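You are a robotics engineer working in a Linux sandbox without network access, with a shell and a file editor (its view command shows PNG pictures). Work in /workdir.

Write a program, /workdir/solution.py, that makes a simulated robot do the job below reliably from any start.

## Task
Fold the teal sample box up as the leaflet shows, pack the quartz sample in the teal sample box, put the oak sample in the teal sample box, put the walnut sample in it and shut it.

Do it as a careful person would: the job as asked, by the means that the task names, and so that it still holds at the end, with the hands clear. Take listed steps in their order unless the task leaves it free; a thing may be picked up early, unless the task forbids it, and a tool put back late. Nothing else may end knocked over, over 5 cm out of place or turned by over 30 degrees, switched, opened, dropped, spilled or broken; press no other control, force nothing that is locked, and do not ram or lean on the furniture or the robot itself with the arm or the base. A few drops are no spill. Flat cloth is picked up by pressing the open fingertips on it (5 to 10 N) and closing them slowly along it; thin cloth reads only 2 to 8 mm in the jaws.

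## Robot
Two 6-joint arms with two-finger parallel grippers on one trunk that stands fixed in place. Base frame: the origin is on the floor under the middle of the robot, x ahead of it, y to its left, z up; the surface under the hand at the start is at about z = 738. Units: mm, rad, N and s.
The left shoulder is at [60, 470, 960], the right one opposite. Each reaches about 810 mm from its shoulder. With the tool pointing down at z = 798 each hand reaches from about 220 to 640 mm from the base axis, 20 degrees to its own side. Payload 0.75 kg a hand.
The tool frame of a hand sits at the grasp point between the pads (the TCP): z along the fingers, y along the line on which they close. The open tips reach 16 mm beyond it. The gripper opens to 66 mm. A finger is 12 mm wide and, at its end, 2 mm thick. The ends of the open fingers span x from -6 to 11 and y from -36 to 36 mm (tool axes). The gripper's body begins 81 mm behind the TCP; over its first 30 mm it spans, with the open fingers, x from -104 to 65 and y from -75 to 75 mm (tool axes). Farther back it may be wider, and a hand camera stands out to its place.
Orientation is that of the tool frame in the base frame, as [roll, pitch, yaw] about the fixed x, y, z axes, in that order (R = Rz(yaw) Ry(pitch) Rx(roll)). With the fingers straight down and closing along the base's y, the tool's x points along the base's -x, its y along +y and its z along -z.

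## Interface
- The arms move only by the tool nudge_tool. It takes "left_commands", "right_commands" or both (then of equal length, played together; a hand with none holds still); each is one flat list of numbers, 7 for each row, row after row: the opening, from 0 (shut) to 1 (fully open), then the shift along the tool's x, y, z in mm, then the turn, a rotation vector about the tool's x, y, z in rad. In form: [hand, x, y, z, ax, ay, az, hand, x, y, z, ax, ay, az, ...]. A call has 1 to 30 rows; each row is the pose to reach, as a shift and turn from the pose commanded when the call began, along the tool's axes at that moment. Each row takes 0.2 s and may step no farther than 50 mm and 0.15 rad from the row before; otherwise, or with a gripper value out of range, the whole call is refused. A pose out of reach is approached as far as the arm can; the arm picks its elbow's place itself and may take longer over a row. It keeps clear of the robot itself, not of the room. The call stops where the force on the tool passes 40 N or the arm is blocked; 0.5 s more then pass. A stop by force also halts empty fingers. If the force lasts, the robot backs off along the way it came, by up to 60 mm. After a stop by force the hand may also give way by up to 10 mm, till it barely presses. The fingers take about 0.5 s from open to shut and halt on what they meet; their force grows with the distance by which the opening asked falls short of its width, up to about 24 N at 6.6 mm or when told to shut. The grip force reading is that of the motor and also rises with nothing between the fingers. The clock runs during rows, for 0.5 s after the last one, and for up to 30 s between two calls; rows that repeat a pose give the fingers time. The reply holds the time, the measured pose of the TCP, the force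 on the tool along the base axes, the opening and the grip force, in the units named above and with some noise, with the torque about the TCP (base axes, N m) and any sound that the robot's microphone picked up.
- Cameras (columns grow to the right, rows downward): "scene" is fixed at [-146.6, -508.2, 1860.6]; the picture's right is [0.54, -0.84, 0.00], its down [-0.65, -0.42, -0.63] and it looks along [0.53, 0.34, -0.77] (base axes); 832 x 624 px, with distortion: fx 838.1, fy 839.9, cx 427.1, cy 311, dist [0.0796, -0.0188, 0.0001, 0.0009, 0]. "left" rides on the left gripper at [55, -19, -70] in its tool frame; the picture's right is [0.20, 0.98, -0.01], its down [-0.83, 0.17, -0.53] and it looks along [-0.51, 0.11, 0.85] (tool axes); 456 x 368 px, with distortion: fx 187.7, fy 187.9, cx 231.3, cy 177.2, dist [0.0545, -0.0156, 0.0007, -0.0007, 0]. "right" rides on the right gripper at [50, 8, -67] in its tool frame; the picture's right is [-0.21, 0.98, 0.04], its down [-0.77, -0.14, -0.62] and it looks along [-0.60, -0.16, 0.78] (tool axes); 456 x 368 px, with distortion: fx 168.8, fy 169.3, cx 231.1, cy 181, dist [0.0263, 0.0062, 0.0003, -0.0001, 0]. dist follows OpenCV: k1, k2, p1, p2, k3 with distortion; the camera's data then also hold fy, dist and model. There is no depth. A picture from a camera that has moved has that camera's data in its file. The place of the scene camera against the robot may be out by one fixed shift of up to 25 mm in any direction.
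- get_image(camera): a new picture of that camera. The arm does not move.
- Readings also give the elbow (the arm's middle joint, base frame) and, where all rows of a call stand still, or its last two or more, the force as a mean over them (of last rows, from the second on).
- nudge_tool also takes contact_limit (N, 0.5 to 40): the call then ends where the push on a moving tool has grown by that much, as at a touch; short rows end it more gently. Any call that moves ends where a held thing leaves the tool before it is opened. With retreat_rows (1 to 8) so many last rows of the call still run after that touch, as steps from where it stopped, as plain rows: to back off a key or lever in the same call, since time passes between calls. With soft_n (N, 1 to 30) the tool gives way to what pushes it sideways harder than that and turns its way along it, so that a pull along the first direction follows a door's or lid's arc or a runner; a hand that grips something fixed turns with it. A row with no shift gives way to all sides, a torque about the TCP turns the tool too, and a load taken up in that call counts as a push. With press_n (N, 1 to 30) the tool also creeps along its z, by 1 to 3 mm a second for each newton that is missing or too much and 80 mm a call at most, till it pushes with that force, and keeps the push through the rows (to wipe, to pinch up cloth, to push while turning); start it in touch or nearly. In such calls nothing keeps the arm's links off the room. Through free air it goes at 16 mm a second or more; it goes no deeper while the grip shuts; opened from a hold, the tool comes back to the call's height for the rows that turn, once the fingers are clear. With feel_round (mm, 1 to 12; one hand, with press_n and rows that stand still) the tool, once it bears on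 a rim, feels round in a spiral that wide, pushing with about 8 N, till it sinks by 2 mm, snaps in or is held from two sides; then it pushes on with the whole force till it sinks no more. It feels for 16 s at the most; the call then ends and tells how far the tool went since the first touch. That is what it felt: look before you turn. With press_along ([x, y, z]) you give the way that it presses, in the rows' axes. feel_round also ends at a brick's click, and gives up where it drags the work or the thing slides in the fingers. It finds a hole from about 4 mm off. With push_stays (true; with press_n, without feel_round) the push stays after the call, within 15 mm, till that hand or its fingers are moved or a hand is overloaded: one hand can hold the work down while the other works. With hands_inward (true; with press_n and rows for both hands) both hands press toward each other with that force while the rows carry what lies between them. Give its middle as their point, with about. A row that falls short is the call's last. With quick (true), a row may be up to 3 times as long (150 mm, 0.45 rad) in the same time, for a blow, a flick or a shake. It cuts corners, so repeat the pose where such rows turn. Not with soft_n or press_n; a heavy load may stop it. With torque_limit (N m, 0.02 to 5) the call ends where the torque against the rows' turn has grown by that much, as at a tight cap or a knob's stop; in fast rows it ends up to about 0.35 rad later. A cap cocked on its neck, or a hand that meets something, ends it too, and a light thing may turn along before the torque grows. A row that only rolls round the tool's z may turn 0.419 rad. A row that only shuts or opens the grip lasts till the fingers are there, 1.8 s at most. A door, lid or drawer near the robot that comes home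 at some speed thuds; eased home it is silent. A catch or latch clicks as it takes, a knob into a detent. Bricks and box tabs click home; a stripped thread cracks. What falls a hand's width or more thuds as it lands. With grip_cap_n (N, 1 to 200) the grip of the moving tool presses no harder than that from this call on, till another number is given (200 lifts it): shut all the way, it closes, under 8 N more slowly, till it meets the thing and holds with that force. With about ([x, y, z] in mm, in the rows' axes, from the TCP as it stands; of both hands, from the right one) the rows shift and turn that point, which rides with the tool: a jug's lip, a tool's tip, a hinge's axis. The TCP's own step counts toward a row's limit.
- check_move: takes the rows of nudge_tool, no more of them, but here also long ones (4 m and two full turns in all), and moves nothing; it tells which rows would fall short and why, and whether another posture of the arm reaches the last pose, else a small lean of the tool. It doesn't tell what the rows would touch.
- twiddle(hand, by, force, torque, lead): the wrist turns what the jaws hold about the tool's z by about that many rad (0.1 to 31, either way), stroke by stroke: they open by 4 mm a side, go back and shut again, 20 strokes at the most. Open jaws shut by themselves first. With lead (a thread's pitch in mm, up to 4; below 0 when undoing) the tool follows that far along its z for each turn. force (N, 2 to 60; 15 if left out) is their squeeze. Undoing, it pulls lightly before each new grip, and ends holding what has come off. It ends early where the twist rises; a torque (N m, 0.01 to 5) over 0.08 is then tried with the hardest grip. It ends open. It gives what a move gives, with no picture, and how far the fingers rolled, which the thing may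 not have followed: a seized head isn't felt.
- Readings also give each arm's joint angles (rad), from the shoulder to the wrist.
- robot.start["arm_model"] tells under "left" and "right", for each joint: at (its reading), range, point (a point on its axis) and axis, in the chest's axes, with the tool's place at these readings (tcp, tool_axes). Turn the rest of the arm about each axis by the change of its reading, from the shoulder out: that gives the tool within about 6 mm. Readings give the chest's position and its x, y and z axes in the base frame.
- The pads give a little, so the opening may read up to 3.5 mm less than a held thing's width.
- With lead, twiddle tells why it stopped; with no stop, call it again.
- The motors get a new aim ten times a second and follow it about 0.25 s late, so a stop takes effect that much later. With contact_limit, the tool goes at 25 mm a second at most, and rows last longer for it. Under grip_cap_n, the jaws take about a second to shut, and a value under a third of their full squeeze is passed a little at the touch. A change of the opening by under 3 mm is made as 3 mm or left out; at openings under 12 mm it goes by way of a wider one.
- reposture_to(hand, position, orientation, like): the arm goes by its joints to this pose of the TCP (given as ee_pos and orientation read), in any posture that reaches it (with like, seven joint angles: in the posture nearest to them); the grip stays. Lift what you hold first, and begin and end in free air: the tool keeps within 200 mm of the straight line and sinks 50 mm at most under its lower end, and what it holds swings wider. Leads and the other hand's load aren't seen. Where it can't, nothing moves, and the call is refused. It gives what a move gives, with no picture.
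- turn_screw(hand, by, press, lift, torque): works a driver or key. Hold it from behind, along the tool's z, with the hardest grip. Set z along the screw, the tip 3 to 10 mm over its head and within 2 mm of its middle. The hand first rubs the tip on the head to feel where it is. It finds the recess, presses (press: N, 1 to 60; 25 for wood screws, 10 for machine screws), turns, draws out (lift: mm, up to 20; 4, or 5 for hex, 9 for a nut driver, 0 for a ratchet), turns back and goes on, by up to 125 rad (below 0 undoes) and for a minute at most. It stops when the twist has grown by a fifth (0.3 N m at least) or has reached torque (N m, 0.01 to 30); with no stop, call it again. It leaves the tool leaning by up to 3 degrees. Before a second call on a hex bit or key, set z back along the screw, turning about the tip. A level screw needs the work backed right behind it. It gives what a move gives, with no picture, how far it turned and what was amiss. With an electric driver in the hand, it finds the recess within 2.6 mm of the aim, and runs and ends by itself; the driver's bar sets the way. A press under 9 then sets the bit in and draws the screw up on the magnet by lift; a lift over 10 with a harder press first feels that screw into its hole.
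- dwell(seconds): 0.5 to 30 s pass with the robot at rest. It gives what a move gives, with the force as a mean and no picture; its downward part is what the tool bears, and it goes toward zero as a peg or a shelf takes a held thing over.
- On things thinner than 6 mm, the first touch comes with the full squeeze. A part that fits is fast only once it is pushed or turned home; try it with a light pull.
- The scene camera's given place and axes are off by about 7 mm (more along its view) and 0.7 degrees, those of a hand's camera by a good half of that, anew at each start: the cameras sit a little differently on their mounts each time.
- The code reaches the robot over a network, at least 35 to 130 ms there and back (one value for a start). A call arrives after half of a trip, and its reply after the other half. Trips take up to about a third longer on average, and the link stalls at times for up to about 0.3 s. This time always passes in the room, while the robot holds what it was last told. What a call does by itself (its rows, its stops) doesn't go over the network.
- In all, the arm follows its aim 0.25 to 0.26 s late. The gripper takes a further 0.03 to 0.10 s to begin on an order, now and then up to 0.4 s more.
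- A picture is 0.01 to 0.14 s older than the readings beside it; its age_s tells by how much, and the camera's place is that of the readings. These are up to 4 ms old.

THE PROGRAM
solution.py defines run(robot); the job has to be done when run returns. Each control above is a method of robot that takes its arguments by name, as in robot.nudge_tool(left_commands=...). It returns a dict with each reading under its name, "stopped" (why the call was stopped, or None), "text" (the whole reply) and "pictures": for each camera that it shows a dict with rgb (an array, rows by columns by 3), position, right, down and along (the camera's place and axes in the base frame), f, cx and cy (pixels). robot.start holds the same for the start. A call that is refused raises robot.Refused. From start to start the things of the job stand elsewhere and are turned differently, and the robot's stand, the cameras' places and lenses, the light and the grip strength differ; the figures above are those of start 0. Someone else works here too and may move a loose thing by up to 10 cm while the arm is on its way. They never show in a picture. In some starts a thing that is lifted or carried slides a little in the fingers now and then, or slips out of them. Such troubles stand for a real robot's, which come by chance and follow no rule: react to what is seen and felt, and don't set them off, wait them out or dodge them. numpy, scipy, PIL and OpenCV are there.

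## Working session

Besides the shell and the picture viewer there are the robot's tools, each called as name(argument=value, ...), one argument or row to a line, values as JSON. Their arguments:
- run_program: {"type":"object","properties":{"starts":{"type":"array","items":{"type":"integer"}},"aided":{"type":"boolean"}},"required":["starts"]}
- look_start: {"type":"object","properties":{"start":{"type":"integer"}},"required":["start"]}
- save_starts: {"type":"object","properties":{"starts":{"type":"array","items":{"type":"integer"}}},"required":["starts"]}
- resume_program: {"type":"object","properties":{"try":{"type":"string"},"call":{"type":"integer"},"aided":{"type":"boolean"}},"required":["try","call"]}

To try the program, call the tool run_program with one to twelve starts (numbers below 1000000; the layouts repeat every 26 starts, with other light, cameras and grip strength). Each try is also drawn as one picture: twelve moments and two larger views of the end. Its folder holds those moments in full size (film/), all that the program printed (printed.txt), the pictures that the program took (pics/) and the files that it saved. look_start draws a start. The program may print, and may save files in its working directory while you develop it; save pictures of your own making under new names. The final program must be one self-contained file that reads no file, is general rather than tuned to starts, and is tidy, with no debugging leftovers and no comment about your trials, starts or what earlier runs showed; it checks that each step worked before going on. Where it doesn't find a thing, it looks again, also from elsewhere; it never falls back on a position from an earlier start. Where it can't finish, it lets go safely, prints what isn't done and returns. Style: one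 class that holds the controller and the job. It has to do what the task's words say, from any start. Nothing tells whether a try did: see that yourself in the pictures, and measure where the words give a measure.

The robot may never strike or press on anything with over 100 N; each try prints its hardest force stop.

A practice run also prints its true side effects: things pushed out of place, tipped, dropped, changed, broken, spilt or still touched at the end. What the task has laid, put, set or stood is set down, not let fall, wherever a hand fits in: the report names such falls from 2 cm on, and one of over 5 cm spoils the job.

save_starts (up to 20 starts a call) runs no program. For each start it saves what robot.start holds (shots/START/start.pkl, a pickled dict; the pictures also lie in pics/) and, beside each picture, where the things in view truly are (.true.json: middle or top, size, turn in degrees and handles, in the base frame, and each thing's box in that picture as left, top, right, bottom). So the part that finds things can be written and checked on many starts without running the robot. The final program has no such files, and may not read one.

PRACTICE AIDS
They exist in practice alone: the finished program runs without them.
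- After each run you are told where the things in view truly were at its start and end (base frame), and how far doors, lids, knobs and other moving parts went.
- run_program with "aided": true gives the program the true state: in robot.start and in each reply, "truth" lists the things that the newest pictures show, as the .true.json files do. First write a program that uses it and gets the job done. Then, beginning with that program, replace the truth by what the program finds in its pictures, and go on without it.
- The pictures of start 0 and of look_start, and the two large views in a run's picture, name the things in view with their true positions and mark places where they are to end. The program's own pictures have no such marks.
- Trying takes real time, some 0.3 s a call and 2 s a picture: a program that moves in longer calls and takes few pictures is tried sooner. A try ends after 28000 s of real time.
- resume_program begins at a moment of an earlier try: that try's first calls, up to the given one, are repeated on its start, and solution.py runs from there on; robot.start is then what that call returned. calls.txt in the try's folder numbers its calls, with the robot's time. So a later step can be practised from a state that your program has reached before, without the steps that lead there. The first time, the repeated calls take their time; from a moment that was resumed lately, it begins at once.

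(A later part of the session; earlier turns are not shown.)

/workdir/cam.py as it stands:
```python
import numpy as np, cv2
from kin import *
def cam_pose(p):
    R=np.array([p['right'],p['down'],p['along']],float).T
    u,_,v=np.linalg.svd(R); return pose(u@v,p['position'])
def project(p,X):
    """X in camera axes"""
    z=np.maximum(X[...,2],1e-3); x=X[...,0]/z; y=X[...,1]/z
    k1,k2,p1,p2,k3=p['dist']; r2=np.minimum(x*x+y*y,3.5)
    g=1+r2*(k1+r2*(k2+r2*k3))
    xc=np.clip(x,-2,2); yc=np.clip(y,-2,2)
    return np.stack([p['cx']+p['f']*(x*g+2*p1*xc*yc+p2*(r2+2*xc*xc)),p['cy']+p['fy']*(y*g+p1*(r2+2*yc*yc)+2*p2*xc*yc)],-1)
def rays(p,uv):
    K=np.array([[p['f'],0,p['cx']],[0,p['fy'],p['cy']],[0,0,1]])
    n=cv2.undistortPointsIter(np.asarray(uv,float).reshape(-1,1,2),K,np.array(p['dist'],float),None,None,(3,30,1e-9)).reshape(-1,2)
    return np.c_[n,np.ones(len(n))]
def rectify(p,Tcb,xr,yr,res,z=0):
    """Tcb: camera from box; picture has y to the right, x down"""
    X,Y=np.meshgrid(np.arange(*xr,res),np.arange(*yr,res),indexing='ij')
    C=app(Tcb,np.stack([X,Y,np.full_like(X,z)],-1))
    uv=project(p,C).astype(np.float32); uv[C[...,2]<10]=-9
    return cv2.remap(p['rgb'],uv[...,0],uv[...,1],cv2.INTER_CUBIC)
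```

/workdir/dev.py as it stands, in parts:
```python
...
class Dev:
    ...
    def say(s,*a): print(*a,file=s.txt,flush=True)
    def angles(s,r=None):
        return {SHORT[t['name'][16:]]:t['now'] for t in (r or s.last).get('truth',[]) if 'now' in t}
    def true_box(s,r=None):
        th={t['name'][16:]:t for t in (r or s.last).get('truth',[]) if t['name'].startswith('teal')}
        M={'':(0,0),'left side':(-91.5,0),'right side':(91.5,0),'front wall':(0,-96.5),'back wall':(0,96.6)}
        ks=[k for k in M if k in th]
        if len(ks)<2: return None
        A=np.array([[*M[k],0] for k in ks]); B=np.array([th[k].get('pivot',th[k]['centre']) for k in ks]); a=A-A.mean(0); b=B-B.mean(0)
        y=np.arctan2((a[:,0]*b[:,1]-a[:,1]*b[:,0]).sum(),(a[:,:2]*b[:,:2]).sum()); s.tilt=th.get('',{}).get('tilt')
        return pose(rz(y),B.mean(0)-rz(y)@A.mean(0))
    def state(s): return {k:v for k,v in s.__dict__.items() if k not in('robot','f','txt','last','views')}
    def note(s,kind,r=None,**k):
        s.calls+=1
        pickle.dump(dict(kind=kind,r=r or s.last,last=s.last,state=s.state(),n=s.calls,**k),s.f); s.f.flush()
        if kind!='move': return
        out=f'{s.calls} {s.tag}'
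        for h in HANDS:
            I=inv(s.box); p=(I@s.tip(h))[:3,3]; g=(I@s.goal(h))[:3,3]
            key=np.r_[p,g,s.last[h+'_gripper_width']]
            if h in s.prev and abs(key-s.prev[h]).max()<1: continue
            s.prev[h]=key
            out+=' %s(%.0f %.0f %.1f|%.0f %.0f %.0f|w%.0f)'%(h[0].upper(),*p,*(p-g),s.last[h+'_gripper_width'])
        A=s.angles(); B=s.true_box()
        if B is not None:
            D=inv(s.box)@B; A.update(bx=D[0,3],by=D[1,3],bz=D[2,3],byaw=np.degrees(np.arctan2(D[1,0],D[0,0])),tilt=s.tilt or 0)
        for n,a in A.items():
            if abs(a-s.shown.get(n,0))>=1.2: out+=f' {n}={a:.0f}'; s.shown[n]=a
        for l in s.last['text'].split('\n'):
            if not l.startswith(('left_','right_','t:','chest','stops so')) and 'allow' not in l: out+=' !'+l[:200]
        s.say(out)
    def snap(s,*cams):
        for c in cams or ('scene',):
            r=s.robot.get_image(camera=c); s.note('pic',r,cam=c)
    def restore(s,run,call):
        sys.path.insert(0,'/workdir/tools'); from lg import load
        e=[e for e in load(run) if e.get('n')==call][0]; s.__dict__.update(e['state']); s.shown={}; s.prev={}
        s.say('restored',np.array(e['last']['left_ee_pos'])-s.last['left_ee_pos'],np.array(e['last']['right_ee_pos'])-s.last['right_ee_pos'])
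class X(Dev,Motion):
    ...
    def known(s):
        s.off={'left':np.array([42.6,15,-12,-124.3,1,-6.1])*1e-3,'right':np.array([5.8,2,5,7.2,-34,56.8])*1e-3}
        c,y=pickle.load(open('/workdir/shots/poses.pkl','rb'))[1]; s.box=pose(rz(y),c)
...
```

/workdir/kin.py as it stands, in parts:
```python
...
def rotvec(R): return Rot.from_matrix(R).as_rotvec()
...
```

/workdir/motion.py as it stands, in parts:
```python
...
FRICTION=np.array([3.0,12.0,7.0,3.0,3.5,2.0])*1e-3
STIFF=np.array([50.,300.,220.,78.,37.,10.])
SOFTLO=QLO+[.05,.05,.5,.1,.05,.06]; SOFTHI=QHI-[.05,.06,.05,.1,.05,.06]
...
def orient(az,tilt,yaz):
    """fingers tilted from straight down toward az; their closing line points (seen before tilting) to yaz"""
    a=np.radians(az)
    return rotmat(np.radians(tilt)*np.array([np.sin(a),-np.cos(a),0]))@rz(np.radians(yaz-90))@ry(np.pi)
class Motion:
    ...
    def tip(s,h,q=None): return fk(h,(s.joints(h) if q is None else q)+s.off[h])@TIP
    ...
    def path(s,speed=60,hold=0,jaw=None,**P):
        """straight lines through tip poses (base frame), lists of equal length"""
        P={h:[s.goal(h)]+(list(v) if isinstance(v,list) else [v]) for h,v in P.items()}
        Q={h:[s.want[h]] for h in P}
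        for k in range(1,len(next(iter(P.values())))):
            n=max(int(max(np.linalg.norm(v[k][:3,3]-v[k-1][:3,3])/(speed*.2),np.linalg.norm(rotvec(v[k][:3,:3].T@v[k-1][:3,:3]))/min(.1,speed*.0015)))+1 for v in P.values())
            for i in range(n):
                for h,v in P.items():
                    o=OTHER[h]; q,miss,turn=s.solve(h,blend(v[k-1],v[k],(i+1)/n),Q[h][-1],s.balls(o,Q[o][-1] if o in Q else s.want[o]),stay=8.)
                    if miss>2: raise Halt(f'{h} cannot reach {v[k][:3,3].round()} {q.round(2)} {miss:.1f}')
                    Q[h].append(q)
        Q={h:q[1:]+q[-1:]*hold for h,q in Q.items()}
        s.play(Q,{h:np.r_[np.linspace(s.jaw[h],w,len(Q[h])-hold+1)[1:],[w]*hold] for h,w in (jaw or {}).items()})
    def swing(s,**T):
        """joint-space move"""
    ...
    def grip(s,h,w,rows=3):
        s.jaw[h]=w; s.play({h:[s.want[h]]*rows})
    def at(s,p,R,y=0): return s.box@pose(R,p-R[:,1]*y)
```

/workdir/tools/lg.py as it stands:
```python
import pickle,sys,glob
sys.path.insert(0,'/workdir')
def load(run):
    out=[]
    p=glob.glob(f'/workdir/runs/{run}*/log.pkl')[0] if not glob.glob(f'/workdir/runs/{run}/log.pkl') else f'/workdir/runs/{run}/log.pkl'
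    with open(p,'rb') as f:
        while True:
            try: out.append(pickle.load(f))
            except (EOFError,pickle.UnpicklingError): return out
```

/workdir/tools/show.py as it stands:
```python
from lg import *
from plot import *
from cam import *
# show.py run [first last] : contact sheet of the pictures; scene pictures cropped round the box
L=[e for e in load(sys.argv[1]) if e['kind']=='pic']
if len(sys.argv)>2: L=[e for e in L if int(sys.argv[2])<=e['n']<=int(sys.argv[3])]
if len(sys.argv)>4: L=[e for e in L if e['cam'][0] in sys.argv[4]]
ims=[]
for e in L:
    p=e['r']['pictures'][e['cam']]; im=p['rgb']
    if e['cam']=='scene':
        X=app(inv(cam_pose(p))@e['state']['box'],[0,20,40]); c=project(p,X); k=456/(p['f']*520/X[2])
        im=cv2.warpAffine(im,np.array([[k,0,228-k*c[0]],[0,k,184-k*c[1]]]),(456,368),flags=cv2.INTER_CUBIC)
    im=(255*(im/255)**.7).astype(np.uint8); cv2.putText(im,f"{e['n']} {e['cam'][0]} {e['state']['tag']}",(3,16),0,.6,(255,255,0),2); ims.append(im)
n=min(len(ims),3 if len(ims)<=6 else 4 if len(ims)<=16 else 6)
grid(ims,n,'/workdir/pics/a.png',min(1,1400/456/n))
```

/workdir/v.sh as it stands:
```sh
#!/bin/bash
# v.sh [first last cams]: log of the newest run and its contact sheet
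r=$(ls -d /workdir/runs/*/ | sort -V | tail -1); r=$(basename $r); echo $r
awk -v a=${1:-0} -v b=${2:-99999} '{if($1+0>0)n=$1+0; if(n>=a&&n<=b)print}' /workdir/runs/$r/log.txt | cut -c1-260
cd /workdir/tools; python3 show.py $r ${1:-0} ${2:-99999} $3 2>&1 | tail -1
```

View /workdir/pics/a.png

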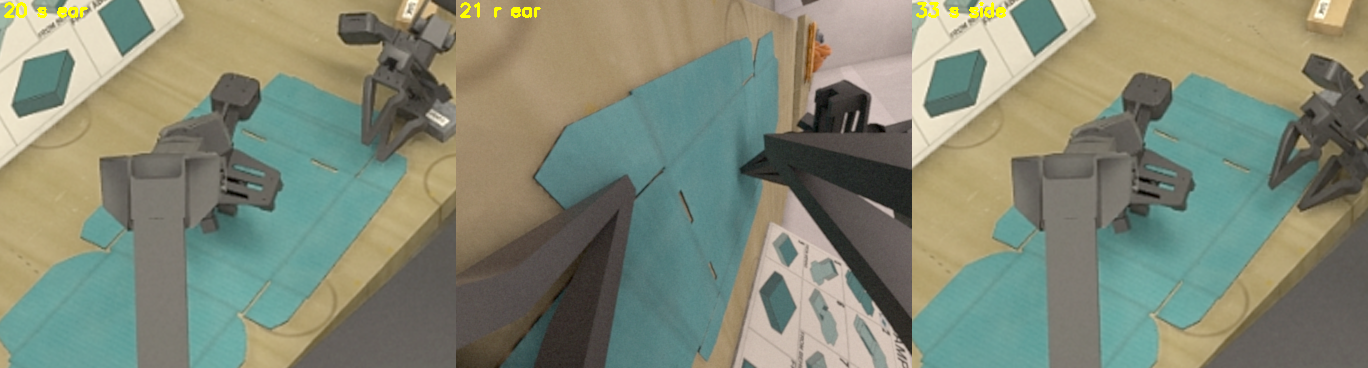

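```bash
cd /workdir; python3 - <<'E'
t=open('dev.py').read()
t=t.replace("|w%.0f)'%(h[0].upper(),*p,*(p-g),s.last[h+'_gripper_width'])","|w%.0f F%.0f)'%(h[0].upper(),*p,*(p-g),s.last[h+'_gripper_width'],np.linalg.norm(s.last[h+'_ft_force']))")
t=t.replace("        s.say(out)\n","        if not s.quiet or '!' in out: s.say(out)\n").replace("    calls=0\n","""    calls=0; quiet=False
    def settle(s,*a,**k):
        s.quiet=True; super().settle(*a,**k); s.quiet=False
""").replace("'robot','f','txt'","'quiet','robot','f','txt'")
open('dev.py','w').write(t)
E
cat > solution.py <<'E'
import sys; sys.path.insert(0,'/workdir')
from dev import *
@guarded
def run(s):
    s.restore('008',31); at=s.at
    for tag,tilt,p0,d in (('side',55,[-142.5,-60,0],np.array([.6,.8,0])),):
        s.tag=tag; az=90 if tag=='ear' else 60; R=orient(az,tilt,az); f=lambda u,z:at(p0+d*u+[0,0,z],R,-34)
        for u,z in ((-15,-2),(-12,-1.5),(-9,-1.5),(-6,-1.5),(-3,-1.5),(0,-1.5),(4,-1.5),(8,-1.5),(12,-1.5),(16,-1.5),(20,-1.5),(25,-1),(35,0),(40,5),(40,15)):
            try: s.path(right=f(u,z),speed=20)
            except Halt: pass
            s.say('   ',app(inv(s.box)@s.tip('right'),[0,-34,0]),s.last['right_ft_force'],s.lean['right'])
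        s.snap('scene','right')
E
```

```text
(no output)
```

resume_program(
  try="008_start1",
  call=31,
  aided=true,
)

```text
start 1: the program ran to its end; ended at 61 s after 17 calls; force stops 0; side effects: sample box is still touched; picture: runs/009_start1/film.png
truly, at the start (base frame, mm): teal sample box middle [433.0, 4.0, 744.0], turned 10.0 degrees; quartz sample middle [353.0, -285.0, 752.0], turned 177.0 degrees; teal sample box inside top [433.0, 6.0, 745.0], turned 10.0 degrees; oak sample middle [490.0, -388.0, 752.0], turned 115.0 degrees; walnut sample middle [369.0, -420.0, 752.0], turned -111.0 degrees; teal sample box left side middle [317.0, -16.0, 744.0], turned to 0.0 degrees (shut 90.0, open 0.0); teal sample box left back ear middle [296.0, 104.0, 744.0], turned to 0.0 degrees (shut 90.0, open 0.0); teal sample box back wall middle [412.0, 125.0, 744.0], turned to -0.0 degrees (shut 90.0, open 0.0); teal sample box left front ear middle [339.0, -137.0, 744.0], turned to -0.0 degrees (shut 90.0, open 0.0); teal sample box front wall middle [454.0, -116.0, 744.0], turned to -0.0 degrees (shut 90.0, open 0.0); teal sample box right side middle [548.0, 25.0, 744.0], turned to 0.0 degrees (shut 90.0, open 0.0); teal sample box wall top middle [459.0, -145.0, 744.0], turned to -0.0 degrees (shut 90.0, open 0.0); teal sample box right back ear middle [527.0, 144.0, 744.0], turned to 0.0 degrees (shut 90.0, open 0.0); teal sample box left lid wing middle [285.0, 225.0, 744.0], turned to 0.0 degrees (shut 90.0, open 0.0); teal sample box lid middle [391.0, 240.0, 744.0], turned to 0.0 degrees (shut 90.0, open 0.0); teal sample box inner wall middle [464.0, -173.0, 744.0], turned to 0.0 degrees (shut 90.0, open 0.0)
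truly, at the end (base frame, mm): teal sample box middle [439.0, 9.0, 744.0], turned 13.0 degrees; quartz sample middle [353.0, -244.0, 752.0], turned 178.0 degrees; teal sample box inside top [439.0, 11.0, 745.0], turned 13.0 degrees; oak sample middle [490.0, -388.0, 752.0], turned 115.0 degrees; teal sample box left side middle [325.0, -17.0, 744.0], turned to 0.6 degrees (shut 90.0, open 0.0); teal sample box back wall middle [412.0, 129.0, 744.0], turned to 0.0 degrees (shut 90.0, open 0.0); teal sample box left front ear middle [353.0, -136.0, 744.0], turned to 0.0 degrees (shut 90.0, open 0.0); teal sample box right side middle [553.0, 36.0, 744.0], turned to 0.0 degrees (shut 90.0, open 0.0); teal sample box left back ear middle [298.0, 102.0, 744.0], turned to 0.0 degrees (shut 90.0, open 0.0); teal sample box right back ear middle [526.0, 154.0, 744.0], turned to 0.1 degrees (shut 90.0, open 0.0); teal sample box front wall middle [467.0, -110.0, 744.0], turned to 0.0 degrees (shut 90.0, open 0.0); teal sample box wall top middle [473.0, -138.0, 744.0], turned to 0.0 degrees (shut 90.0, open 0.0); teal sample box right front ear middle [581.0, -83.0, 744.0], turned to 0.0 degrees (shut 90.0, open 0.0); teal sample box lid middle [385.0, 243.0, 744.0], turned to -0.0 degrees (shut 90.0, open 0.0); teal sample box inner wall middle [480.0, -165.0, 744.0], turned to 0.0 degrees (shut 90.0, open 0.0); teal sample box left lid wing middle [280.0, 222.0, 744.0], turned to 0.0 degrees (shut 90.0, open 0.0)
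truly, parts that move: teal sample box left side turns from 90 (shut) to 0 (open) degrees: 0 at the start, 0 to 0.6 on the way, 0.6 at the end; teal sample box left back ear turns from 90 (shut) to 0 (open) degrees: 0 at the start, 0 to 0 on the way, 0 at the end; teal sample box back wall turns from 90 (shut) to 0 (open) degrees: -0 at the start, -0 to -0 on the way, 0 at the end; teal sample box left front ear turns from 90 (shut) to 0 (open) degrees: -0 at the start, -0 to -0 on the way, 0 at the end; teal sample box front wall turns from 90 (shut) to 0 (open) degrees: -0 at the start, -0 to -0 on the way, 0 at the end; teal sample box right side turns from 90 (shut) to 0 (open) degrees: 0 at the start, 0 to 0 on the way, 0 at the end; teal sample box wall top turns from 90 (shut) to 0 (open) degrees: -0 at the start, -0 to -0 on the way, 0 at the end; teal sample box right back ear turns from 90 (shut) to 0 (open) degrees: 0 at the start, 0 to 0.1 on the way, 0.1 at the end
```

```bash
cd /workdir; ./v.sh
```

```text
009_start1
restored [ 0.  -0.1  0.2] [0.1 0.2 0.1]
32 side L(-1 32 2.6|-1 2 -0|w0 F19) R(-140 -55 26.2|2 0 0|w66 F6)
    [-149.9  -71.5   -1.7] [-0.9, -2.2, 5.9] [ 1.   1.  -0.4  1.  -1.  -1. ]
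33 side R(-140 -55 25.8|0 -2 -1|w65 F16)
    [-149.7  -71.5   -2.1] [-5.5, -10.6, 10.2] [ 1.   1.  -1.   1.   1.  -0.3]
34 side R(-140 -55 25.4|-2 -5 -1|w65 F27)
    [-149.8  -71.8   -2.3] [-11.2, -17.8, 17.5] [ 1.  1. -1.  1.  1.  1.]
35 side R(-138 -53 25.7|-2 -5 -1|w65 F28)
    [-148.   -69.9   -2.1] [-11.5, -18.6, 18.2] [ 1.   1.  -1.   0.9  1.   1. ]
36 side R(-136 -44 26.0|-2 2 -0|w66 F8)
    [-145.9  -60.8   -1.9] [-4.8, -4.3, 4.5] [ 1.   1.  -1.   0.3  1.   1. ]
37 side R(-136 -42 25.9|-3 2 -0|w66 F7)
    [-145.6  -58.5   -1.9] [-4.3, -4.1, 4.3] [ 1.   1.  -1.  -0.4  1.   1. ]
38 side R(-136 -36 26.0|-6 4 -0|w66 F9)
    [-145.6  -52.9   -1.9] [-5.4, -4.6, 6.3] [ 1.  1. -1. -1.  1.  1.]
39 side R(-136 -32 25.8|-8 5 -1|w66 F13)
    [-145.5  -48.8   -2.1] [-8.8, -6.5, 7.9] [ 1.  1. -1. -1.  1.  1.]
40 side R(-136 -27 25.8|-10 6 -1|w66 F15)
    [-145.2  -44.4   -2. ] [-8.8, -7.7, 8.7] [ 1.  1. -1. -1.  1.  1.]
41 side R(-135 -23 25.6|-12 8 -1|w66 F17) by=1
    [-144.4  -39.7   -2.3] [-9.8, -8.8, 10.1] [ 1.  1. -1. -1.  1.  1.]
42 side L(-0 33 2.7|-0 3 -0|w0 F19) R(-134 -18 25.7|-13 9 -1|w66 F17)
    [-143.1  -35.3   -2.2] [-11.4, -8.1, 10.1] [ 1.  1. -1. -1.  1.  1.]
43 side R(-132 -14 25.6|-14 9 -1|w66 F17) bx=3 byaw=1
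    [-141.3  -31.2   -2.2] [-11.1, -7.5, 9.9] [ 1.  1. -1. -1.  1.  1.]
44 side L(2 35 2.5|2 5 -1|w0 F18) R(-128 -6 25.6|-16 9 -2|w66 F17) bx=6 by=4
    [-137.8  -23.3   -2.1] [-11.8, -8.4, 9.3] [ 1.  1. -1. -1.  1.  1.]
45 side R(-127 -4 25.2|-18 8 -8|w66 F12) byaw=3
    [-137.   -21.    -2.3] [-8.9, -6.9, -3.0] [ 1. -1. -1. -1.  1.  1.]
46 side R(-112 -13 37.7|-3 -1 -5|w66 F8)
    [-121.5  -29.7   10. ] [2.2, 2.6, -6.7] [ 0.9 -1.   1.  -1.   1.   1. ]
```

```bash
cd /workdir
cat > solution.py <<'E'
import sys; sys.path.insert(0,'/workdir')
from dev import *
@guarded
def run(s):
    s.restore('008',31); at=s.at
    R=orient(60,55,60); f=lambda x,y,z:at(np.array([x,y,z]),R,-34)
    for p in [(-150,-60,3),(-146,-50,1),(-146,-50,-1),(-142,-50,-1),(-138,-50,-1)]+[(-136,-50,z) for z in range(-1,18)]:
        s.quiet=True; s.path(right=f(*p),speed=20)
        s.say(p,app(inv(s.box)@s.tip('right'),[0,-34,0]),s.last['right_ft_force'],s.angles()['Ls'])
    s.snap('scene','right')
E
```

```text
(no output)
```

resume_program(
  try="008_start1",
  call=31,
  aided=true,
)

```text
start 1: the program ran to its end; ended at 66 s after 26 calls; force stops 0; side effects: sample box is still touched; picture: runs/010_start1/film.png
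truly, at the start (base frame, mm): teal sample box middle [433.0, 4.0, 744.0], turned 10.0 degrees; quartz sample middle [353.0, -285.0, 752.0], turned 177.0 degrees; teal sample box inside top [433.0, 6.0, 745.0], turned 10.0 degrees; oak sample middle [490.0, -388.0, 752.0], turned 115.0 degrees; walnut sample middle [369.0, -420.0, 752.0], turned -111.0 degrees; teal sample box left side middle [317.0, -16.0, 744.0], turned to 0.0 degrees (shut 90.0, open 0.0); teal sample box left back ear middle [296.0, 104.0, 744.0], turned to 0.0 degrees (shut 90.0, open 0.0); teal sample box back wall middle [412.0, 125.0, 744.0], turned to -0.0 degrees (shut 90.0, open 0.0); teal sample box left front ear middle [339.0, -137.0, 744.0], turned to -0.0 degrees (shut 90.0, open 0.0); teal sample box front wall middle [454.0, -116.0, 744.0], turned to -0.0 degrees (shut 90.0, open 0.0); teal sample box right side middle [548.0, 25.0, 744.0], turned to 0.0 degrees (shut 90.0, open 0.0); teal sample box wall top middle [459.0, -145.0, 744.0], turned to -0.0 degrees (shut 90.0, open 0.0); teal sample box right back ear middle [527.0, 144.0, 744.0], turned to 0.0 degrees (shut 90.0, open 0.0); teal sample box left lid wing middle [285.0, 225.0, 744.0], turned to 0.0 degrees (shut 90.0, open 0.0); teal sample box lid middle [391.0, 240.0, 744.0], turned to 0.0 degrees (shut 90.0, open 0.0); teal sample box inner wall middle [464.0, -173.0, 744.0], turned to 0.0 degrees (shut 90.0, open 0.0)
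truly, at the end (base frame, mm): teal sample box middle [432.0, 5.0, 744.0], turned 10.0 degrees; quartz sample middle [353.0, -244.0, 752.0], turned 178.0 degrees; teal sample box inside top [432.0, 7.0, 745.0], turned 10.0 degrees; oak sample middle [490.0, -388.0, 752.0], turned 115.0 degrees; walnut sample middle [369.0, -420.0, 752.0], turned -111.0 degrees; teal sample box left side middle [317.0, -16.0, 744.0], turned to 0.0 degrees (shut 90.0, open 0.0); teal sample box back wall middle [411.0, 125.0, 744.0], turned to 0.0 degrees (shut 90.0, open 0.0); teal sample box left front ear middle [339.0, -136.0, 744.0], turned to 0.0 degrees (shut 90.0, open 0.0); teal sample box right side middle [547.0, 26.0, 744.0], turned to 0.0 degrees (shut 90.0, open 0.0); teal sample box left back ear middle [295.0, 104.0, 744.0], turned to 0.0 degrees (shut 90.0, open 0.0); teal sample box right back ear middle [526.0, 145.0, 744.0], turned to 0.0 degrees (shut 90.0, open 0.0); teal sample box front wall middle [454.0, -115.0, 744.0], turned to 0.0 degrees (shut 90.0, open 0.0); teal sample box wall top middle [459.0, -144.0, 744.0], turned to -0.0 degrees (shut 90.0, open 0.0); teal sample box inner wall middle [464.0, -172.0, 744.0], turned to -0.0 degrees (shut 90.0, open 0.0); teal sample box right front ear middle [569.0, -95.0, 744.0], turned to 0.0 degrees (shut 90.0, open 0.0); teal sample box lid middle [390.0, 240.0, 744.0], turned to -0.0 degrees (shut 90.0, open 0.0)
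truly, parts that move: teal sample box left side turns from 90 (shut) to 0 (open) degrees: 0 at the start, 0 to 0 on the way, 0 at the end; teal sample box left back ear turns from 90 (shut) to 0 (open) degrees: 0 at the start, 0 to 0 on the way, 0 at the end; teal sample box back wall turns from 90 (shut) to 0 (open) degrees: -0 at the start, -0 to -0 on the way, 0 at the end; teal sample box left front ear turns from 90 (shut) to 0 (open) degrees: -0 at the start, -0 to -0 on the way, 0 at the end; teal sample box front wall turns from 90 (shut) to 0 (open) degrees: -0 at the start, -0 to -0 on the way, 0 at the end; teal sample box right side turns from 90 (shut) to 0 (open) degrees: 0 at the start, 0 to 0 on the way, 0 at the end; teal sample box wall top turns from 90 (shut) to 0 (open) degrees: -0 at the start, -0 to -0 on the way, -0 at the end; teal sample box right back ear turns from 90 (shut) to 0 (open) degrees: 0 at the start, 0 to 0 on the way, 0 at the end
```

```bash
cd /workdir; ./v.sh
```

```text
010_start1
restored [ 0.  -0.1  0.2] [0.1 0.2 0.1]
(-150, -60, 3) [-149.3  -60.7    2.3] [-0.4, -1.7, -4.7] 0.0
(-146, -50, 1) [-145.9  -50.9    0.1] [-2.7, -4.9, 3.7] 0.0
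(-146, -50, -1) [-146.1  -51.1   -1.9] [-2.2, -4.6, 6.2] -0.0
(-142, -50, -1) [-145.8  -48.1   -1.8] [-4.9, -4.4, 3.9] -0.0
(-138, -50, -1) [-145.6  -45.2   -2.1] [-7.4, -6.2, 8.3] 0.0
(-136, -50, -1) [-145.5  -44.8   -2.1] [-9.1, -5.8, 6.5] 0.0
(-136, -50, 0) [-145.5  -44.3   -2.3] [-5.2, -0.9, -3.0] 0.0
(-136, -50, 1) [-145.6  -44.3   -2.2] [-3.2, 1.5, -6.2] 0.0
(-136, -50, 2) [-145.6  -45.3   -1.6] [-2.7, 0.9, -7.0] 0.0
(-136, -50, 3) [-145.5  -45.4   -1.3] [-1.1, 4.2, -7.5] 0.0
(-136, -50, 4) [-145.6  -47.5   -1.3] [0.5, 4.1, -6.2] 0.0
(-136, -50, 5) [-137.4  -52.9    1.4] [3.0, 3.7, -5.8] -0.0
(-136, -50, 6) [-136.5  -52.     4.2] [2.9, 2.9, -6.6] -0.0
(-136, -50, 7) [-136.5  -52.     4.2] [2.8, 3.2, -7.4] 0.0
(-136, -50, 8) [-136.1  -51.9    5.6] [2.9, 4.2, -7.6] 0.0
(-136, -50, 9) [-135.9  -51.9    6.2] [2.7, 2.9, -6.9] 0.0
(-136, -50, 10) [-136.2  -51.3    7.6] [2.8, 3.8, -7.1] 0.0
(-136, -50, 11) [-136.8  -52.2    9.1] [2.8, 4.2, -7.1] 0.0
(-136, -50, 12) [-136.4  -52.1   10.8] [2.8, 4.2, -7.0] 0.0
(-136, -50, 13) [-136.5  -52.1   10.8] [2.1, 4.0, -8.1] 0.0
(-136, -50, 14) [-136.3  -51.9   12.1] [2.9, 4.1, -6.9] 0.0
(-136, -50, 15) [-136.5  -51.6   13.1] [2.0, 4.0, -6.5] 0.0
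(-136, -50, 16) [-136.5  -51.6   13.1] [2.9, 3.8, -7.0] 0.0
(-136, -50, 17) [-135.9  -51.6   14.6] [3.2, 4.3, -6.9] 0.0
```

```bash
cd /workdir; cat > solution.py <<'E'
import sys; sys.path.insert(0,'/workdir')
from dev import *
@guarded
def run(s):
    s.known(); at=s.at; s.quiet=True
    R=orient(50,35,140); s.jaw['right']=0
    s.swing(left=at([0,350,200],orient(-90,0,90)),right=at([0,20,80],R)); s.path(right=at([0,20,15],R))
    s.path(right=at([0,20,3],R),speed=30)
    s.force['right']=np.array([0,0,-16]); s.grip('right',0,1)
    for tilt in (0,20,40,58):
        s.snap('scene'); s.box=s.true_box()
        s.tag=str(tilt); R=orient(-90,tilt,90); f=lambda u,z:at(np.array([0,373-u,z]),R,34)
        s.swing(left=f(-12,60)); s.path(left=f(-12,10)); s.settle('left'); s.snap('left'); s.say('tilt',tilt,'turn',np.degrees(rotvec((inv(f(-12,10))@s.tip('left'))[:3,:3])))
        o=''
        for u,z in [(-10,2),(-8,-1.5),(-4,-1.5),(0,-1.5),(4,-1.5),(8,-1.5),(12,-1.5)]+[(12,z) for z in (0,1,2,3,4,6,9,14)]:
            s.path(left=f(u,z),speed=20); p=app(inv(s.box)@s.tip('left'),[0,34,0]); o+='(%g,%g: %.1f %.1f F%.0f a%s) '%(u,z,373-p[1],p[2],s.last['left_ft_force'][1],s.angles().get('flap'))
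            if (u,z)==(12,-1.5): s.snap('left')
        s.say(o)
        s.path(left=f(-12,20)); s.path(left=f(-12,80))
E
sed -i 's/s.quiet=True; super().settle(\*a,\*\*k); s.quiet=False/q=s.quiet; s.quiet=True; super().settle(*a,**k); s.quiet=q/' dev.py
```

```text
(no output)
```

run_program(
  starts=[1],
  aided=true,
)

```text
start 1: the program ran to its end; ended at 99 s after 104 calls; force stops 0; side effects: sample box is still touched; picture: runs/011_start1/film.png
truly, at the start (base frame, mm): teal sample box middle [433.0, 4.0, 744.0], turned 10.0 degrees; quartz sample middle [353.0, -285.0, 752.0], turned 177.0 degrees; teal sample box inside top [433.0, 6.0, 745.0], turned 10.0 degrees; oak sample middle [490.0, -388.0, 752.0], turned 115.0 degrees; walnut sample middle [369.0, -420.0, 752.0], turned -111.0 degrees; teal sample box left side middle [317.0, -16.0, 744.0], turned to 0.0 degrees (shut 90.0, open 0.0); teal sample box left back ear middle [296.0, 104.0, 744.0], turned to 0.0 degrees (shut 90.0, open 0.0); teal sample box back wall middle [412.0, 125.0, 744.0], turned to -0.0 degrees (shut 90.0, open 0.0); teal sample box left front ear middle [339.0, -137.0, 744.0], turned to -0.0 degrees (shut 90.0, open 0.0); teal sample box front wall middle [454.0, -116.0, 744.0], turned to -0.0 degrees (shut 90.0, open 0.0); teal sample box right side middle [548.0, 25.0, 744.0], turned to 0.0 degrees (shut 90.0, open 0.0); teal sample box wall top middle [459.0, -145.0, 744.0], turned to -0.0 degrees (shut 90.0, open 0.0); teal sample box right back ear middle [527.0, 144.0, 744.0], turned to 0.0 degrees (shut 90.0, open 0.0); teal sample box left lid wing middle [285.0, 225.0, 744.0], turned to 0.0 degrees (shut 90.0, open 0.0);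 teal sample box lid middle [391.0, 240.0, 744.0], turned to 0.0 degrees (shut 90.0, open 0.0); teal sample box inner wall middle [464.0, -173.0, 744.0], turned to 0.0 degrees (shut 90.0, open 0.0)
truly, at the end (base frame, mm): teal sample box middle [435.0, 4.0, 744.0], turned 9.0 degrees; quartz sample middle [353.0, -285.0, 752.0], turned 177.0 degrees; teal sample box inside top [435.0, 6.0, 745.0], turned 9.0 degrees; oak sample middle [490.0, -388.0, 752.0], turned 115.0 degrees; walnut sample middle [369.0, -420.0, 752.0], turned -111.0 degrees; teal sample box back wall middle [415.0, 125.0, 744.0], turned to 0.0 degrees (shut 90.0, open 0.0); teal sample box left side middle [319.0, -15.0, 744.0], turned to 0.0 degrees (shut 90.0, open 0.0); teal sample box lid flap middle [379.0, 351.0, 744.0], turned to 0.1 degrees (shut 90.0, open 0.0); teal sample box right side middle [551.0, 23.0, 744.0], turned to 0.0 degrees (shut 90.0, open 0.0); teal sample box front wall middle [455.0, -117.0, 744.0], turned to 0.0 degrees (shut 90.0, open 0.0); teal sample box left back ear middle [300.0, 105.0, 744.0], turned to 0.0 degrees (shut 90.0, open 0.0); teal sample box wall top middle [459.0, -145.0, 744.0], turned to -0.0 degrees (shut 90.0, open 0.0); teal sample box right back ear middle [531.0, 143.0, 744.0], turned to 0.0 degrees (shut 90.0, open 0.0); teal sample box left front ear middle [339.0, -136.0, 744.0], turned to 0.0 degrees (shut 90.0, open 0.0); teal sample box right front ear middle [570.0, -98.0, 744.0], turned to 0.0 degrees (shut 90.0, open 0.0); teal sample box lid middle [397.0, 240.0, 744.0], turned to -0.0 degrees (shut 90.0, open 0.0)
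truly, parts that move: teal sample box left side turns from 90 (shut) to 0 (open) degrees: 0 at the start, 0 to 0 on the way, 0 at the end; teal sample box left back ear turns from 90 (shut) to 0 (open) degrees: 0 at the start, 0 to 0 on the way, 0 at the end; teal sample box back wall turns from 90 (shut) to 0 (open) degrees: -0 at the start, -0 to 1 on the way, 0 at the end; teal sample box left front ear turns from 90 (shut) to 0 (open) degrees: -0 at the start, -0 to -0 on the way, 0 at the end; teal sample box front wall turns from 90 (shut) to 0 (open) degrees: -0 at the start, -0 to -0 on the way, 0 at the end; teal sample box right side turns from 90 (shut) to 0 (open) degrees: 0 at the start, 0 to 0 on the way, 0 at the end; teal sample box wall top turns from 90 (shut) to 0 (open) degrees: -0 at the start, -0 to -0 on the way, -0 at the end; teal sample box right back ear turns from 90 (shut) to 0 (open) degrees: 0 at the start, 0 to 0 on the way, 0 at the end
```

```bash
cd /workdir; sed -i 's/cut -c1-260/cut -c1-700/' v.sh; ./v.sh
```

```text
011_start1
tilt 0 turn [-0.2  0.4 -0. ]
(-10,2: -9.2 2.7 F2 a0.0) (-8,-1.5: -8.5 -0.1 F2 a0.0) (-4,-1.5: -8.2 0.4 F7 a0.0) (0,-1.5: -7.6 0.7 F9 a0.0) (4,-1.5: -7.3 0.8 F11 a0.0) (8,-1.5: 0.6 0.7 F8 a0.0) (12,-1.5: 9.4 0.3 F4 a0.0) (12,0: 12.9 1.8 F-1 a0.0) (12,1: 13.3 2.7 F-1 a0.0) (12,2: 13.4 3.1 F-0 a0.0) (12,3: 13.7 4.9 F-0 a0.0) (12,4: 13.3 5.4 F0 a0.0) (12,6: 13.2 7.6 F-1 a0.0) (12,9: 14.0 11.8 F-0 a0.0) (12,14: 13.1 15.5 F0 a0.0) 
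tilt 20 turn [-0.8  0.3 -0.4]
(-10,2: -9.5 1.4 F1 a0.0) (-8,-1.5: -8.8 -2.8 F1 a0.0) (-4,-1.5: -4.3 -2.3 F0 a0.0) (0,-1.5: -3.1 -2.4 F4 a-0.0) (4,-1.5: -3.0 -2.9 F8 a-0.0) (8,-1.5: -2.8 -2.9 F12 a-0.0) (12,-1.5: -2.6 -2.8 F14 a-0.0) (12,0: -2.8 -2.6 F10 a-0.0) (12,1: -2.7 -2.4 F10 a-0.0) (12,2: -2.5 -0.6 F10 a-0.0) (12,3: -2.5 -0.4 F10 a-0.0) (12,4: -2.5 1.1 F10 a-0.0) (12,6: -2.3 2.4 F8 a-0.0) (12,9: -2.2 6.2 F9 a-0.0) (12,14: -2.1 11.9 F8 a-0.0) 
tilt 40 turn [-0.4  0.5 -0.5]
(-10,2: -10.4 1.4 F-0 a-0.0) (-8,-1.5: -7.9 -2.4 F0 a-0.0) (-4,-1.5: -4.1 -2.7 F0 a-0.0) (0,-1.5: -3.9 -2.8 F5 a-0.0) (4,-1.5: -3.8 -2.8 F7 a-0.0) (8,-1.5: -3.2 -2.7 F10 a-0.0) (12,-1.5: -3.1 -2.6 F14 a-0.0) (12,0: -2.8 -2.4 F11 a-0.0) (12,1: -2.8 -1.5 F10 a-0.0) (12,2: -2.4 -0.0 F12 a-0.0) (12,3: -2.4 0.2 F11 a-0.0) (12,4: -2.5 1.4 F12 a-0.0) (12,6: -2.4 4.0 F11 a-0.0) (12,9: -2.3 6.3 F12 a-0.0) (12,14: -2.4 11.3 F10 a-0.0) 
tilt 58 turn [-0.4  0.3 -0.1]
(-10,2: -10.3 1.4 F-0 a0.1) (-8,-1.5: -7.6 -2.3 F-1 a0.1) (-4,-1.5: -4.9 -2.5 F2 a0.1) (0,-1.5: -4.8 -2.9 F4 a0.1) (4,-1.5: -4.5 -2.9 F6 a0.1) (8,-1.5: -4.5 -3.1 F11 a0.1) (12,-1.5: -4.2 -2.8 F14 a0.1) (12,0: -4.2 -1.3 F13 a0.1) (12,1: -4.2 -0.1 F12 a0.1) (12,2: -4.2 1.8 F12 a0.1) (12,3: -4.0 3.1 F12 a0.1) (12,4: -3.9 3.7 F14 a0.1) (12,6: -4.0 5.4 F13 a0.1) (12,9: -1.6 8.8 F4 a0.1) (12,14: 12.0 15.2 F0 a0.1) 
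```

```bash
cd /workdir
sed -i 's/STIFF=np.array(\[50.,/STIFF=np.array([85.,/' motion.py
cat > solution.py <<'E'
import sys; sys.path.insert(0,'/workdir')
from dev import *
@guarded
def run(s):
    s.known(); at=s.at; s.quiet=True
    RL=orient(-80,42,0); s.jaw['left']=0
    s.swing(left=at([-20,20,60],RL)); s.path(left=at([-20,20,15],RL))
    s.path(left=at([-20,20,3],RL),speed=30)
    s.force['left']=np.array([0,0,-18]); s.grip('left',0,1)
    R=rx(.5)@orient(0,15,0); f=lambda x,z:at(np.array([x,-20,z]),R,-34)
    s.swing(right=f(-155,110)); s.path(right=f(-155,10)); s.settle('right'); s.snap('right'); s.say('turn',np.degrees(rotvec((inv(f(-12,10))@s.tip('right'))[:3,:3])),s.want)
    def go(x,z,F,speed=20):
        s.force['right']=s.box[:3,:3]@[F,0,0]
        s.path(right=f(x,z),speed=speed); s.say(s.calls,(x,z,F),app(inv(s.box)@s.tip('right'),[0,-34,0]),s.box[:3,:3].T@s.last['right_ft_force'],s.angles().get('Ls'),(inv(s.box)@s.true_box())[:3,3])
    for a in [(-150,2,0),(-148,-1.5,0),(-143,-1.5,0),(-143,-1.5,3),(-143,-1.5,6),(-143,2,6),(-143,5,6),(-142,9,6),(-141,13,5),(-140,17,3),(-138,20,1),(-130,20,0)]: go(*a)
    s.snap('scene','right')
E
```

```text
(no output)
```

run_program(
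  starts=[1],
  aided=true,
)

```text
start 1: the program ran to its end; ended at 34 s after 25 calls; force stops 0; side effects: sample box is still touched; picture: runs/012_start1/film.png
truly, at the start (base frame, mm): teal sample box middle [433.0, 4.0, 744.0], turned 10.0 degrees; quartz sample middle [353.0, -285.0, 752.0], turned 177.0 degrees; teal sample box inside top [433.0, 6.0, 745.0], turned 10.0 degrees; oak sample middle [490.0, -388.0, 752.0], turned 115.0 degrees; walnut sample middle [369.0, -420.0, 752.0], turned -111.0 degrees; teal sample box left side middle [317.0, -16.0, 744.0], turned to 0.0 degrees (shut 90.0, open 0.0); teal sample box left back ear middle [296.0, 104.0, 744.0], turned to 0.0 degrees (shut 90.0, open 0.0); teal sample box back wall middle [412.0, 125.0, 744.0], turned to -0.0 degrees (shut 90.0, open 0.0); teal sample box left front ear middle [339.0, -137.0, 744.0], turned to -0.0 degrees (shut 90.0, open 0.0); teal sample box front wall middle [454.0, -116.0, 744.0], turned to -0.0 degrees (shut 90.0, open 0.0); teal sample box right side middle [548.0, 25.0, 744.0], turned to 0.0 degrees (shut 90.0, open 0.0); teal sample box wall top middle [459.0, -145.0, 744.0], turned to -0.0 degrees (shut 90.0, open 0.0); teal sample box right back ear middle [527.0, 144.0, 744.0], turned to 0.0 degrees (shut 90.0, open 0.0); teal sample box left lid wing middle [285.0, 225.0, 744.0], turned to 0.0 degrees (shut 90.0, open 0.0); teal sample box lid middle [391.0, 240.0, 744.0], turned to 0.0 degrees (shut 90.0, open 0.0); teal sample box inner wall middle [464.0, -173.0, 744.0], turned to 0.0 degrees (shut 90.0, open 0.0)
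truly, at the end (base frame, mm): teal sample box middle [435.0, 3.0, 744.0], turned 10.0 degrees; quartz sample middle [353.0, -285.0, 752.0], turned 177.0 degrees; teal sample box inside top [434.0, 4.0, 745.0], turned 10.0 degrees; oak sample middle [490.0, -388.0, 752.0], turned 115.0 degrees; walnut sample middle [369.0, -420.0, 752.0], turned -111.0 degrees; teal sample box left side middle [319.0, -18.0, 744.0], turned to 0.0 degrees (shut 90.0, open 0.0); teal sample box back wall middle [413.0, 123.0, 744.0], turned to 0.0 degrees (shut 90.0, open 0.0); teal sample box left front ear middle [341.0, -139.0, 744.0], turned to 0.0 degrees (shut 90.0, open 0.0); teal sample box left back ear middle [298.0, 102.0, 744.0], turned to 0.0 degrees (shut 90.0, open 0.0); teal sample box right side middle [550.0, 23.0, 744.0], turned to 0.0 degrees (shut 90.0, open 0.0); teal sample box front wall middle [456.0, -118.0, 744.0], turned to 0.0 degrees (shut 90.0, open 0.0); teal sample box wall top middle [461.0, -146.0, 744.0], turned to -0.0 degrees (shut 90.0, open 0.0); teal sample box right back ear middle [528.0, 143.0, 744.0], turned to 0.0 degrees (shut 90.0, open 0.0); teal sample box inner wall middle [466.0, -174.0, 744.0], turned to -0.0 degrees (shut 90.0, open 0.0); teal sample box right front ear middle [571.0, -97.0, 744.0], turned to 0.0 degrees (shut 90.0, open 0.0); teal sample box lid middle [392.0, 238.0, 744.0], turned to -0.0 degrees (shut 90.0, open 0.0)
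truly, parts that move: teal sample box left side turns from 90 (shut) to 0 (open) degrees: 0 at the start, 0 to 0 on the way, 0 at the end; teal sample box left back ear turns from 90 (shut) to 0 (open) degrees: 0 at the start, 0 to 0 on the way, 0 at the end; teal sample box back wall turns from 90 (shut) to 0 (open) degrees: -0 at the start, -0 to -0 on the way, 0 at the end; teal sample box left front ear turns from 90 (shut) to 0 (open) degrees: -0 at the start, -0 to -0 on the way, 0 at the end; teal sample box front wall turns from 90 (shut) to 0 (open) degrees: -0 at the start, -0 to -0 on the way, 0 at the end; teal sample box right side turns from 90 (shut) to 0 (open) degrees: 0 at the start, 0 to 0 on the way, 0 at the end; teal sample box wall top turns from 90 (shut) to 0 (open) degrees: -0 at the start, -0 to -0 on the way, -0 at the end; teal sample box right back ear turns from 90 (shut) to 0 (open) degrees: 0 at the start, 0 to 0 on the way, 0 at the end
```

```bash
cd /workdir; ./v.sh
```

```text
012_start1
turn [-0.6 -2.8  0.5] {'left': array([ 0.8,  0.7,  1.7,  1.5,  0.3, -1.8]), 'right': array([1. , 0.6, 1.9, 0.6, 0.2, 1.9])}
12 (-150, 2, 0) [-147.6  -19.5    2.6] [-3.9 -4.1  4. ] 0.0 [ 0.8 -1.7  0. ]
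13 (-148, -1.5, 0) [-145.2  -19.2   -0.2] [-4.6 -4.   2.4] 0.0 [ 0.8 -1.7  0. ]
14 (-143, -1.5, 0) [-140.9  -20.     0.4] [-4.2 -4.3  3. ] 0.0 [ 0.8 -1.7  0. ]
15 (-143, -1.5, 3) [-140.4  -18.9    0.1] [-6.  -2.8  3.2] 0.0 [ 0.8 -1.7  0. ]
16 (-143, -1.5, 6) [-140.2  -16.1    0.9] [-7.1 -0.8  4. ] 0.0 [ 0.8 -1.7  0. ]
17 (-143, 2, 6) [-140.  -17.    1.] [-1.6  5.3 -7. ] 0.0 [ 1.2 -1.6  0. ]
18 (-143, 5, 6) [-120.   -27.4    8.8] [ 6.   5.  -5.2] -0.0 [ 1.4 -1.6  0. ]
19 (-142, 9, 6) [-119.6  -26.8   12.7] [ 5.   5.  -5.8] 0.0 [ 1.4 -1.6  0. ]
20 (-141, 13, 5) [-122.9  -25.8   16.6] [ 4.7  5.4 -6.3] 0.0 [ 1.4 -1.6  0. ]
21 (-140, 17, 3) [-128.3  -25.7   18. ] [ 4.1  4.7 -5.4] 0.0 [ 1.4 -1.6  0. ]
22 (-138, 20, 1) [-131.   -22.6   20.9] [ 0.3  0.7 -5.9] 0.0 [ 1.4 -1.6  0. ]
23 (-130, 20, 0) [-128.6  -19.3   21.7] [-4.5 -4.7  2.7] 0.0 [ 1.4 -1.6  0. ]
```

```bash
cd /workdir; cat > solution.py <<'E'
import sys; sys.path.insert(0,'/workdir')
from dev import *
@guarded
def run(s):
    s.restore('012',23); at=s.at; s.quiet=True
    s.force['left']=np.array([0,0,-22]); s.grip('left',0,1)
    R=rx(.5)@orient(0,15,0); f=lambda x,z:at(np.array([x,-20,z]),R,-34)
    s.path(right=f(-155,40))
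    R=orient(0,18,0)
    s.path(right=f(-155,10)); s.settle('right'); s.snap('right'); s.say('turn',np.degrees(rotvec((inv(f(-12,10))@s.tip('right'))[:3,:3])),s.want)
    def go(x,z,F,speed=20):
        s.force['right']=s.box[:3,:3]@[F,0,0]
        s.path(right=f(x,z),speed=speed); s.say(s.calls,(x,z,F),app(inv(s.box)@s.tip('right'),[0,-34,0]),s.box[:3,:3].T@s.last['right_ft_force'],s.angles().get('Ls'),(inv(s.box)@s.true_box())[:3,3])
    for a in [(-150,2,0),(-148,-2.5,0),(-143,-2.5,0),(-143,-2.5,4),(-143,-2.5,8)]: go(*a)
    s.snap('right')
    for z in (-1.5,-.5,.5,1.5,2.5,3.5,5,7,9,12): go(-143,z,8)
    s.snap('scene','right')
E
```

```text
(no output)
```

resume_program(
  try="012_start1",
  call=23,
  aided=true,
)

```text
start 1: the program ran to its end; ended at 36 s after 4 calls; force stops 0; side effects: sample box is still touched; picture: runs/013_start1/film.png
truly, at the start (base frame, mm): teal sample box middle [433.0, 4.0, 744.0], turned 10.0 degrees; quartz sample middle [353.0, -285.0, 752.0], turned 177.0 degrees; teal sample box inside top [433.0, 6.0, 745.0], turned 10.0 degrees; oak sample middle [490.0, -388.0, 752.0], turned 115.0 degrees; walnut sample middle [369.0, -420.0, 752.0], turned -111.0 degrees; teal sample box left side middle [317.0, -16.0, 744.0], turned to 0.0 degrees (shut 90.0, open 0.0); teal sample box left back ear middle [296.0, 104.0, 744.0], turned to 0.0 degrees (shut 90.0, open 0.0); teal sample box back wall middle [412.0, 125.0, 744.0], turned to -0.0 degrees (shut 90.0, open 0.0); teal sample box left front ear middle [339.0, -137.0, 744.0], turned to -0.0 degrees (shut 90.0, open 0.0); teal sample box front wall middle [454.0, -116.0, 744.0], turned to -0.0 degrees (shut 90.0, open 0.0); teal sample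 box right side middle [548.0, 25.0, 744.0], turned to 0.0 degrees (shut 90.0, open 0.0); teal sample box wall top middle [459.0, -145.0, 744.0], turned to -0.0 degrees (shut 90.0, open 0.0); teal sample box right back ear middle [527.0, 144.0, 744.0], turned to 0.0 degrees (shut 90.0, open 0.0); teal sample box left lid wing middle [285.0, 225.0, 744.0], turned to 0.0 degrees (shut 90.0, open 0.0); teal sample box lid middle [391.0, 240.0, 744.0], turned to 0.0 degrees (shut 90.0, open 0.0); teal sample box inner wall middle [464.0, -173.0, 744.0], turned to 0.0 degrees (shut 90.0, open 0.0)
truly, at the end (base frame, mm): teal sample box middle [435.0, 3.0, 744.0], turned 10.0 degrees; quartz sample middle [353.0, -285.0, 752.0], turned 177.0 degrees; teal sample box inside top [434.0, 4.0, 745.0], turned 10.0 degrees; oak sample middle [490.0, -388.0, 752.0], turned 115.0 degrees; walnut sample middle [369.0, -420.0, 752.0], turned -111.0 degrees; teal sample box left side middle [319.0, -18.0, 744.0], turned to 0.0 degrees (shut 90.0, open 0.0); teal sample box back wall middle [413.0, 123.0, 744.0], turned to 0.0 degrees (shut 90.0, open 0.0); teal sample box left front ear middle [341.0, -139.0, 744.0], turned to 0.0 degrees (shut 90.0, open 0.0); teal sample box left back ear middle [298.0, 102.0, 744.0], turned to 0.0 degrees (shut 90.0, open 0.0); teal sample box right side middle [550.0, 23.0, 744.0], turned to 0.0 degrees (shut 90.0, open 0.0); teal sample box front wall middle [456.0, -118.0, 744.0], turned to 0.0 degrees (shut 90.0, open 0.0); teal sample box right back ear middle [528.0, 143.0, 744.0], turned to 0.0 degrees (shut 90.0, open 0.0); teal sample box wall top middle [461.0, -146.0, 744.0], turned to -0.0 degrees (shut 90.0, open 0.0); teal sample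 box right front ear middle [571.0, -97.0, 744.0], turned to 0.0 degrees (shut 90.0, open 0.0); teal sample box inner wall middle [466.0, -174.0, 744.0], turned to -0.0 degrees (shut 90.0, open 0.0); teal sample box lid middle [392.0, 238.0, 744.0], turned to -0.0 degrees (shut 90.0, open 0.0)
truly, parts that move: teal sample box left side turns from 90 (shut) to 0 (open) degrees: 0 at the start, 0 to 0 on the way, 0 at the end; teal sample box left back ear turns from 90 (shut) to 0 (open) degrees: 0 at the start, 0 to 0 on the way, 0 at the end; teal sample box back wall turns from 90 (shut) to 0 (open) degrees: -0 at the start, -0 to -0 on the way, 0 at the end; teal sample box left front ear turns from 90 (shut) to 0 (open) degrees: -0 at the start, -0 to -0 on the way, 0 at the end; teal sample box front wall turns from 90 (shut) to 0 (open) degrees: -0 at the start, -0 to -0 on the way, 0 at the end; teal sample box right side turns from 90 (shut) to 0 (open) degrees: 0 at the start, 0 to 0 on the way, 0 at the end; teal sample box wall top turns from 90 (shut) to 0 (open) degrees: -0 at the start, -0 to -0 on the way, -0 at the end; teal sample box right back ear turns from 90 (shut) to 0 (open) degrees: 0 at the start, 0 to 0 on the way, 0 at the end
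```

```bash
cd /workdir; ./v.sh; cd tools; python3 -c "
from lg import *; from dev import *
for e in load('011')[38:50]:
    if e['kind']=='move': print({k:v for k,v in Dev().angles(e['r']).items() if v},e['r']['left_ft_force'],end=';')"
```

```text
013_start1
restored [-0.1  0.   0.1] [-0.1  0.1 -0.1]
9999 EXC Refused('row 5 steps farther than a row can; nothing moved') [('run', 10), ('path', 107), ('play', 87), ('call', 68), ('_answer', 54)]
{} [-1.5, 0.6, 2.7];{} [-4.0, 0.4, 3.1];{} [-6.8, 4.5, 5.3];{} [-11.7, 7.6, 10.8];{} [-13.0, 12.4, 12.4];{} [-14.5, 13.9, 15.0];{} [-4.2, 9.6, -4.0];{} [-4.1, 9.6, -5.1];{'lid': 0.5} [-4.3, 9.8, -5.9];{'lid': 0.5} [-3.7, 9.5, -5.7];{'lid': 0.9, 'bw': 0.1} [-4.2, 10.2, -6.3];
```

```bash
cd /workdir; python3 - <<'E'
t=open('motion.py').read()
t=t.replace("        Q={h:q[1:]+q[-1:]*hold for h,q in Q.items()}\n","""        parts=np.max([abs(np.diff(q,axis=0)).max(1) for q in Q.values()],0)//.1+1
        Q={h:[a+(b-a)*(i+1)/n for a,b,n in zip(q,q[1:],parts) for i in range(int(n))]+q[-1:]*hold for h,q in Q.items()}
""")
open('motion.py','w').write(t)
E
```

```text
(no output)
```

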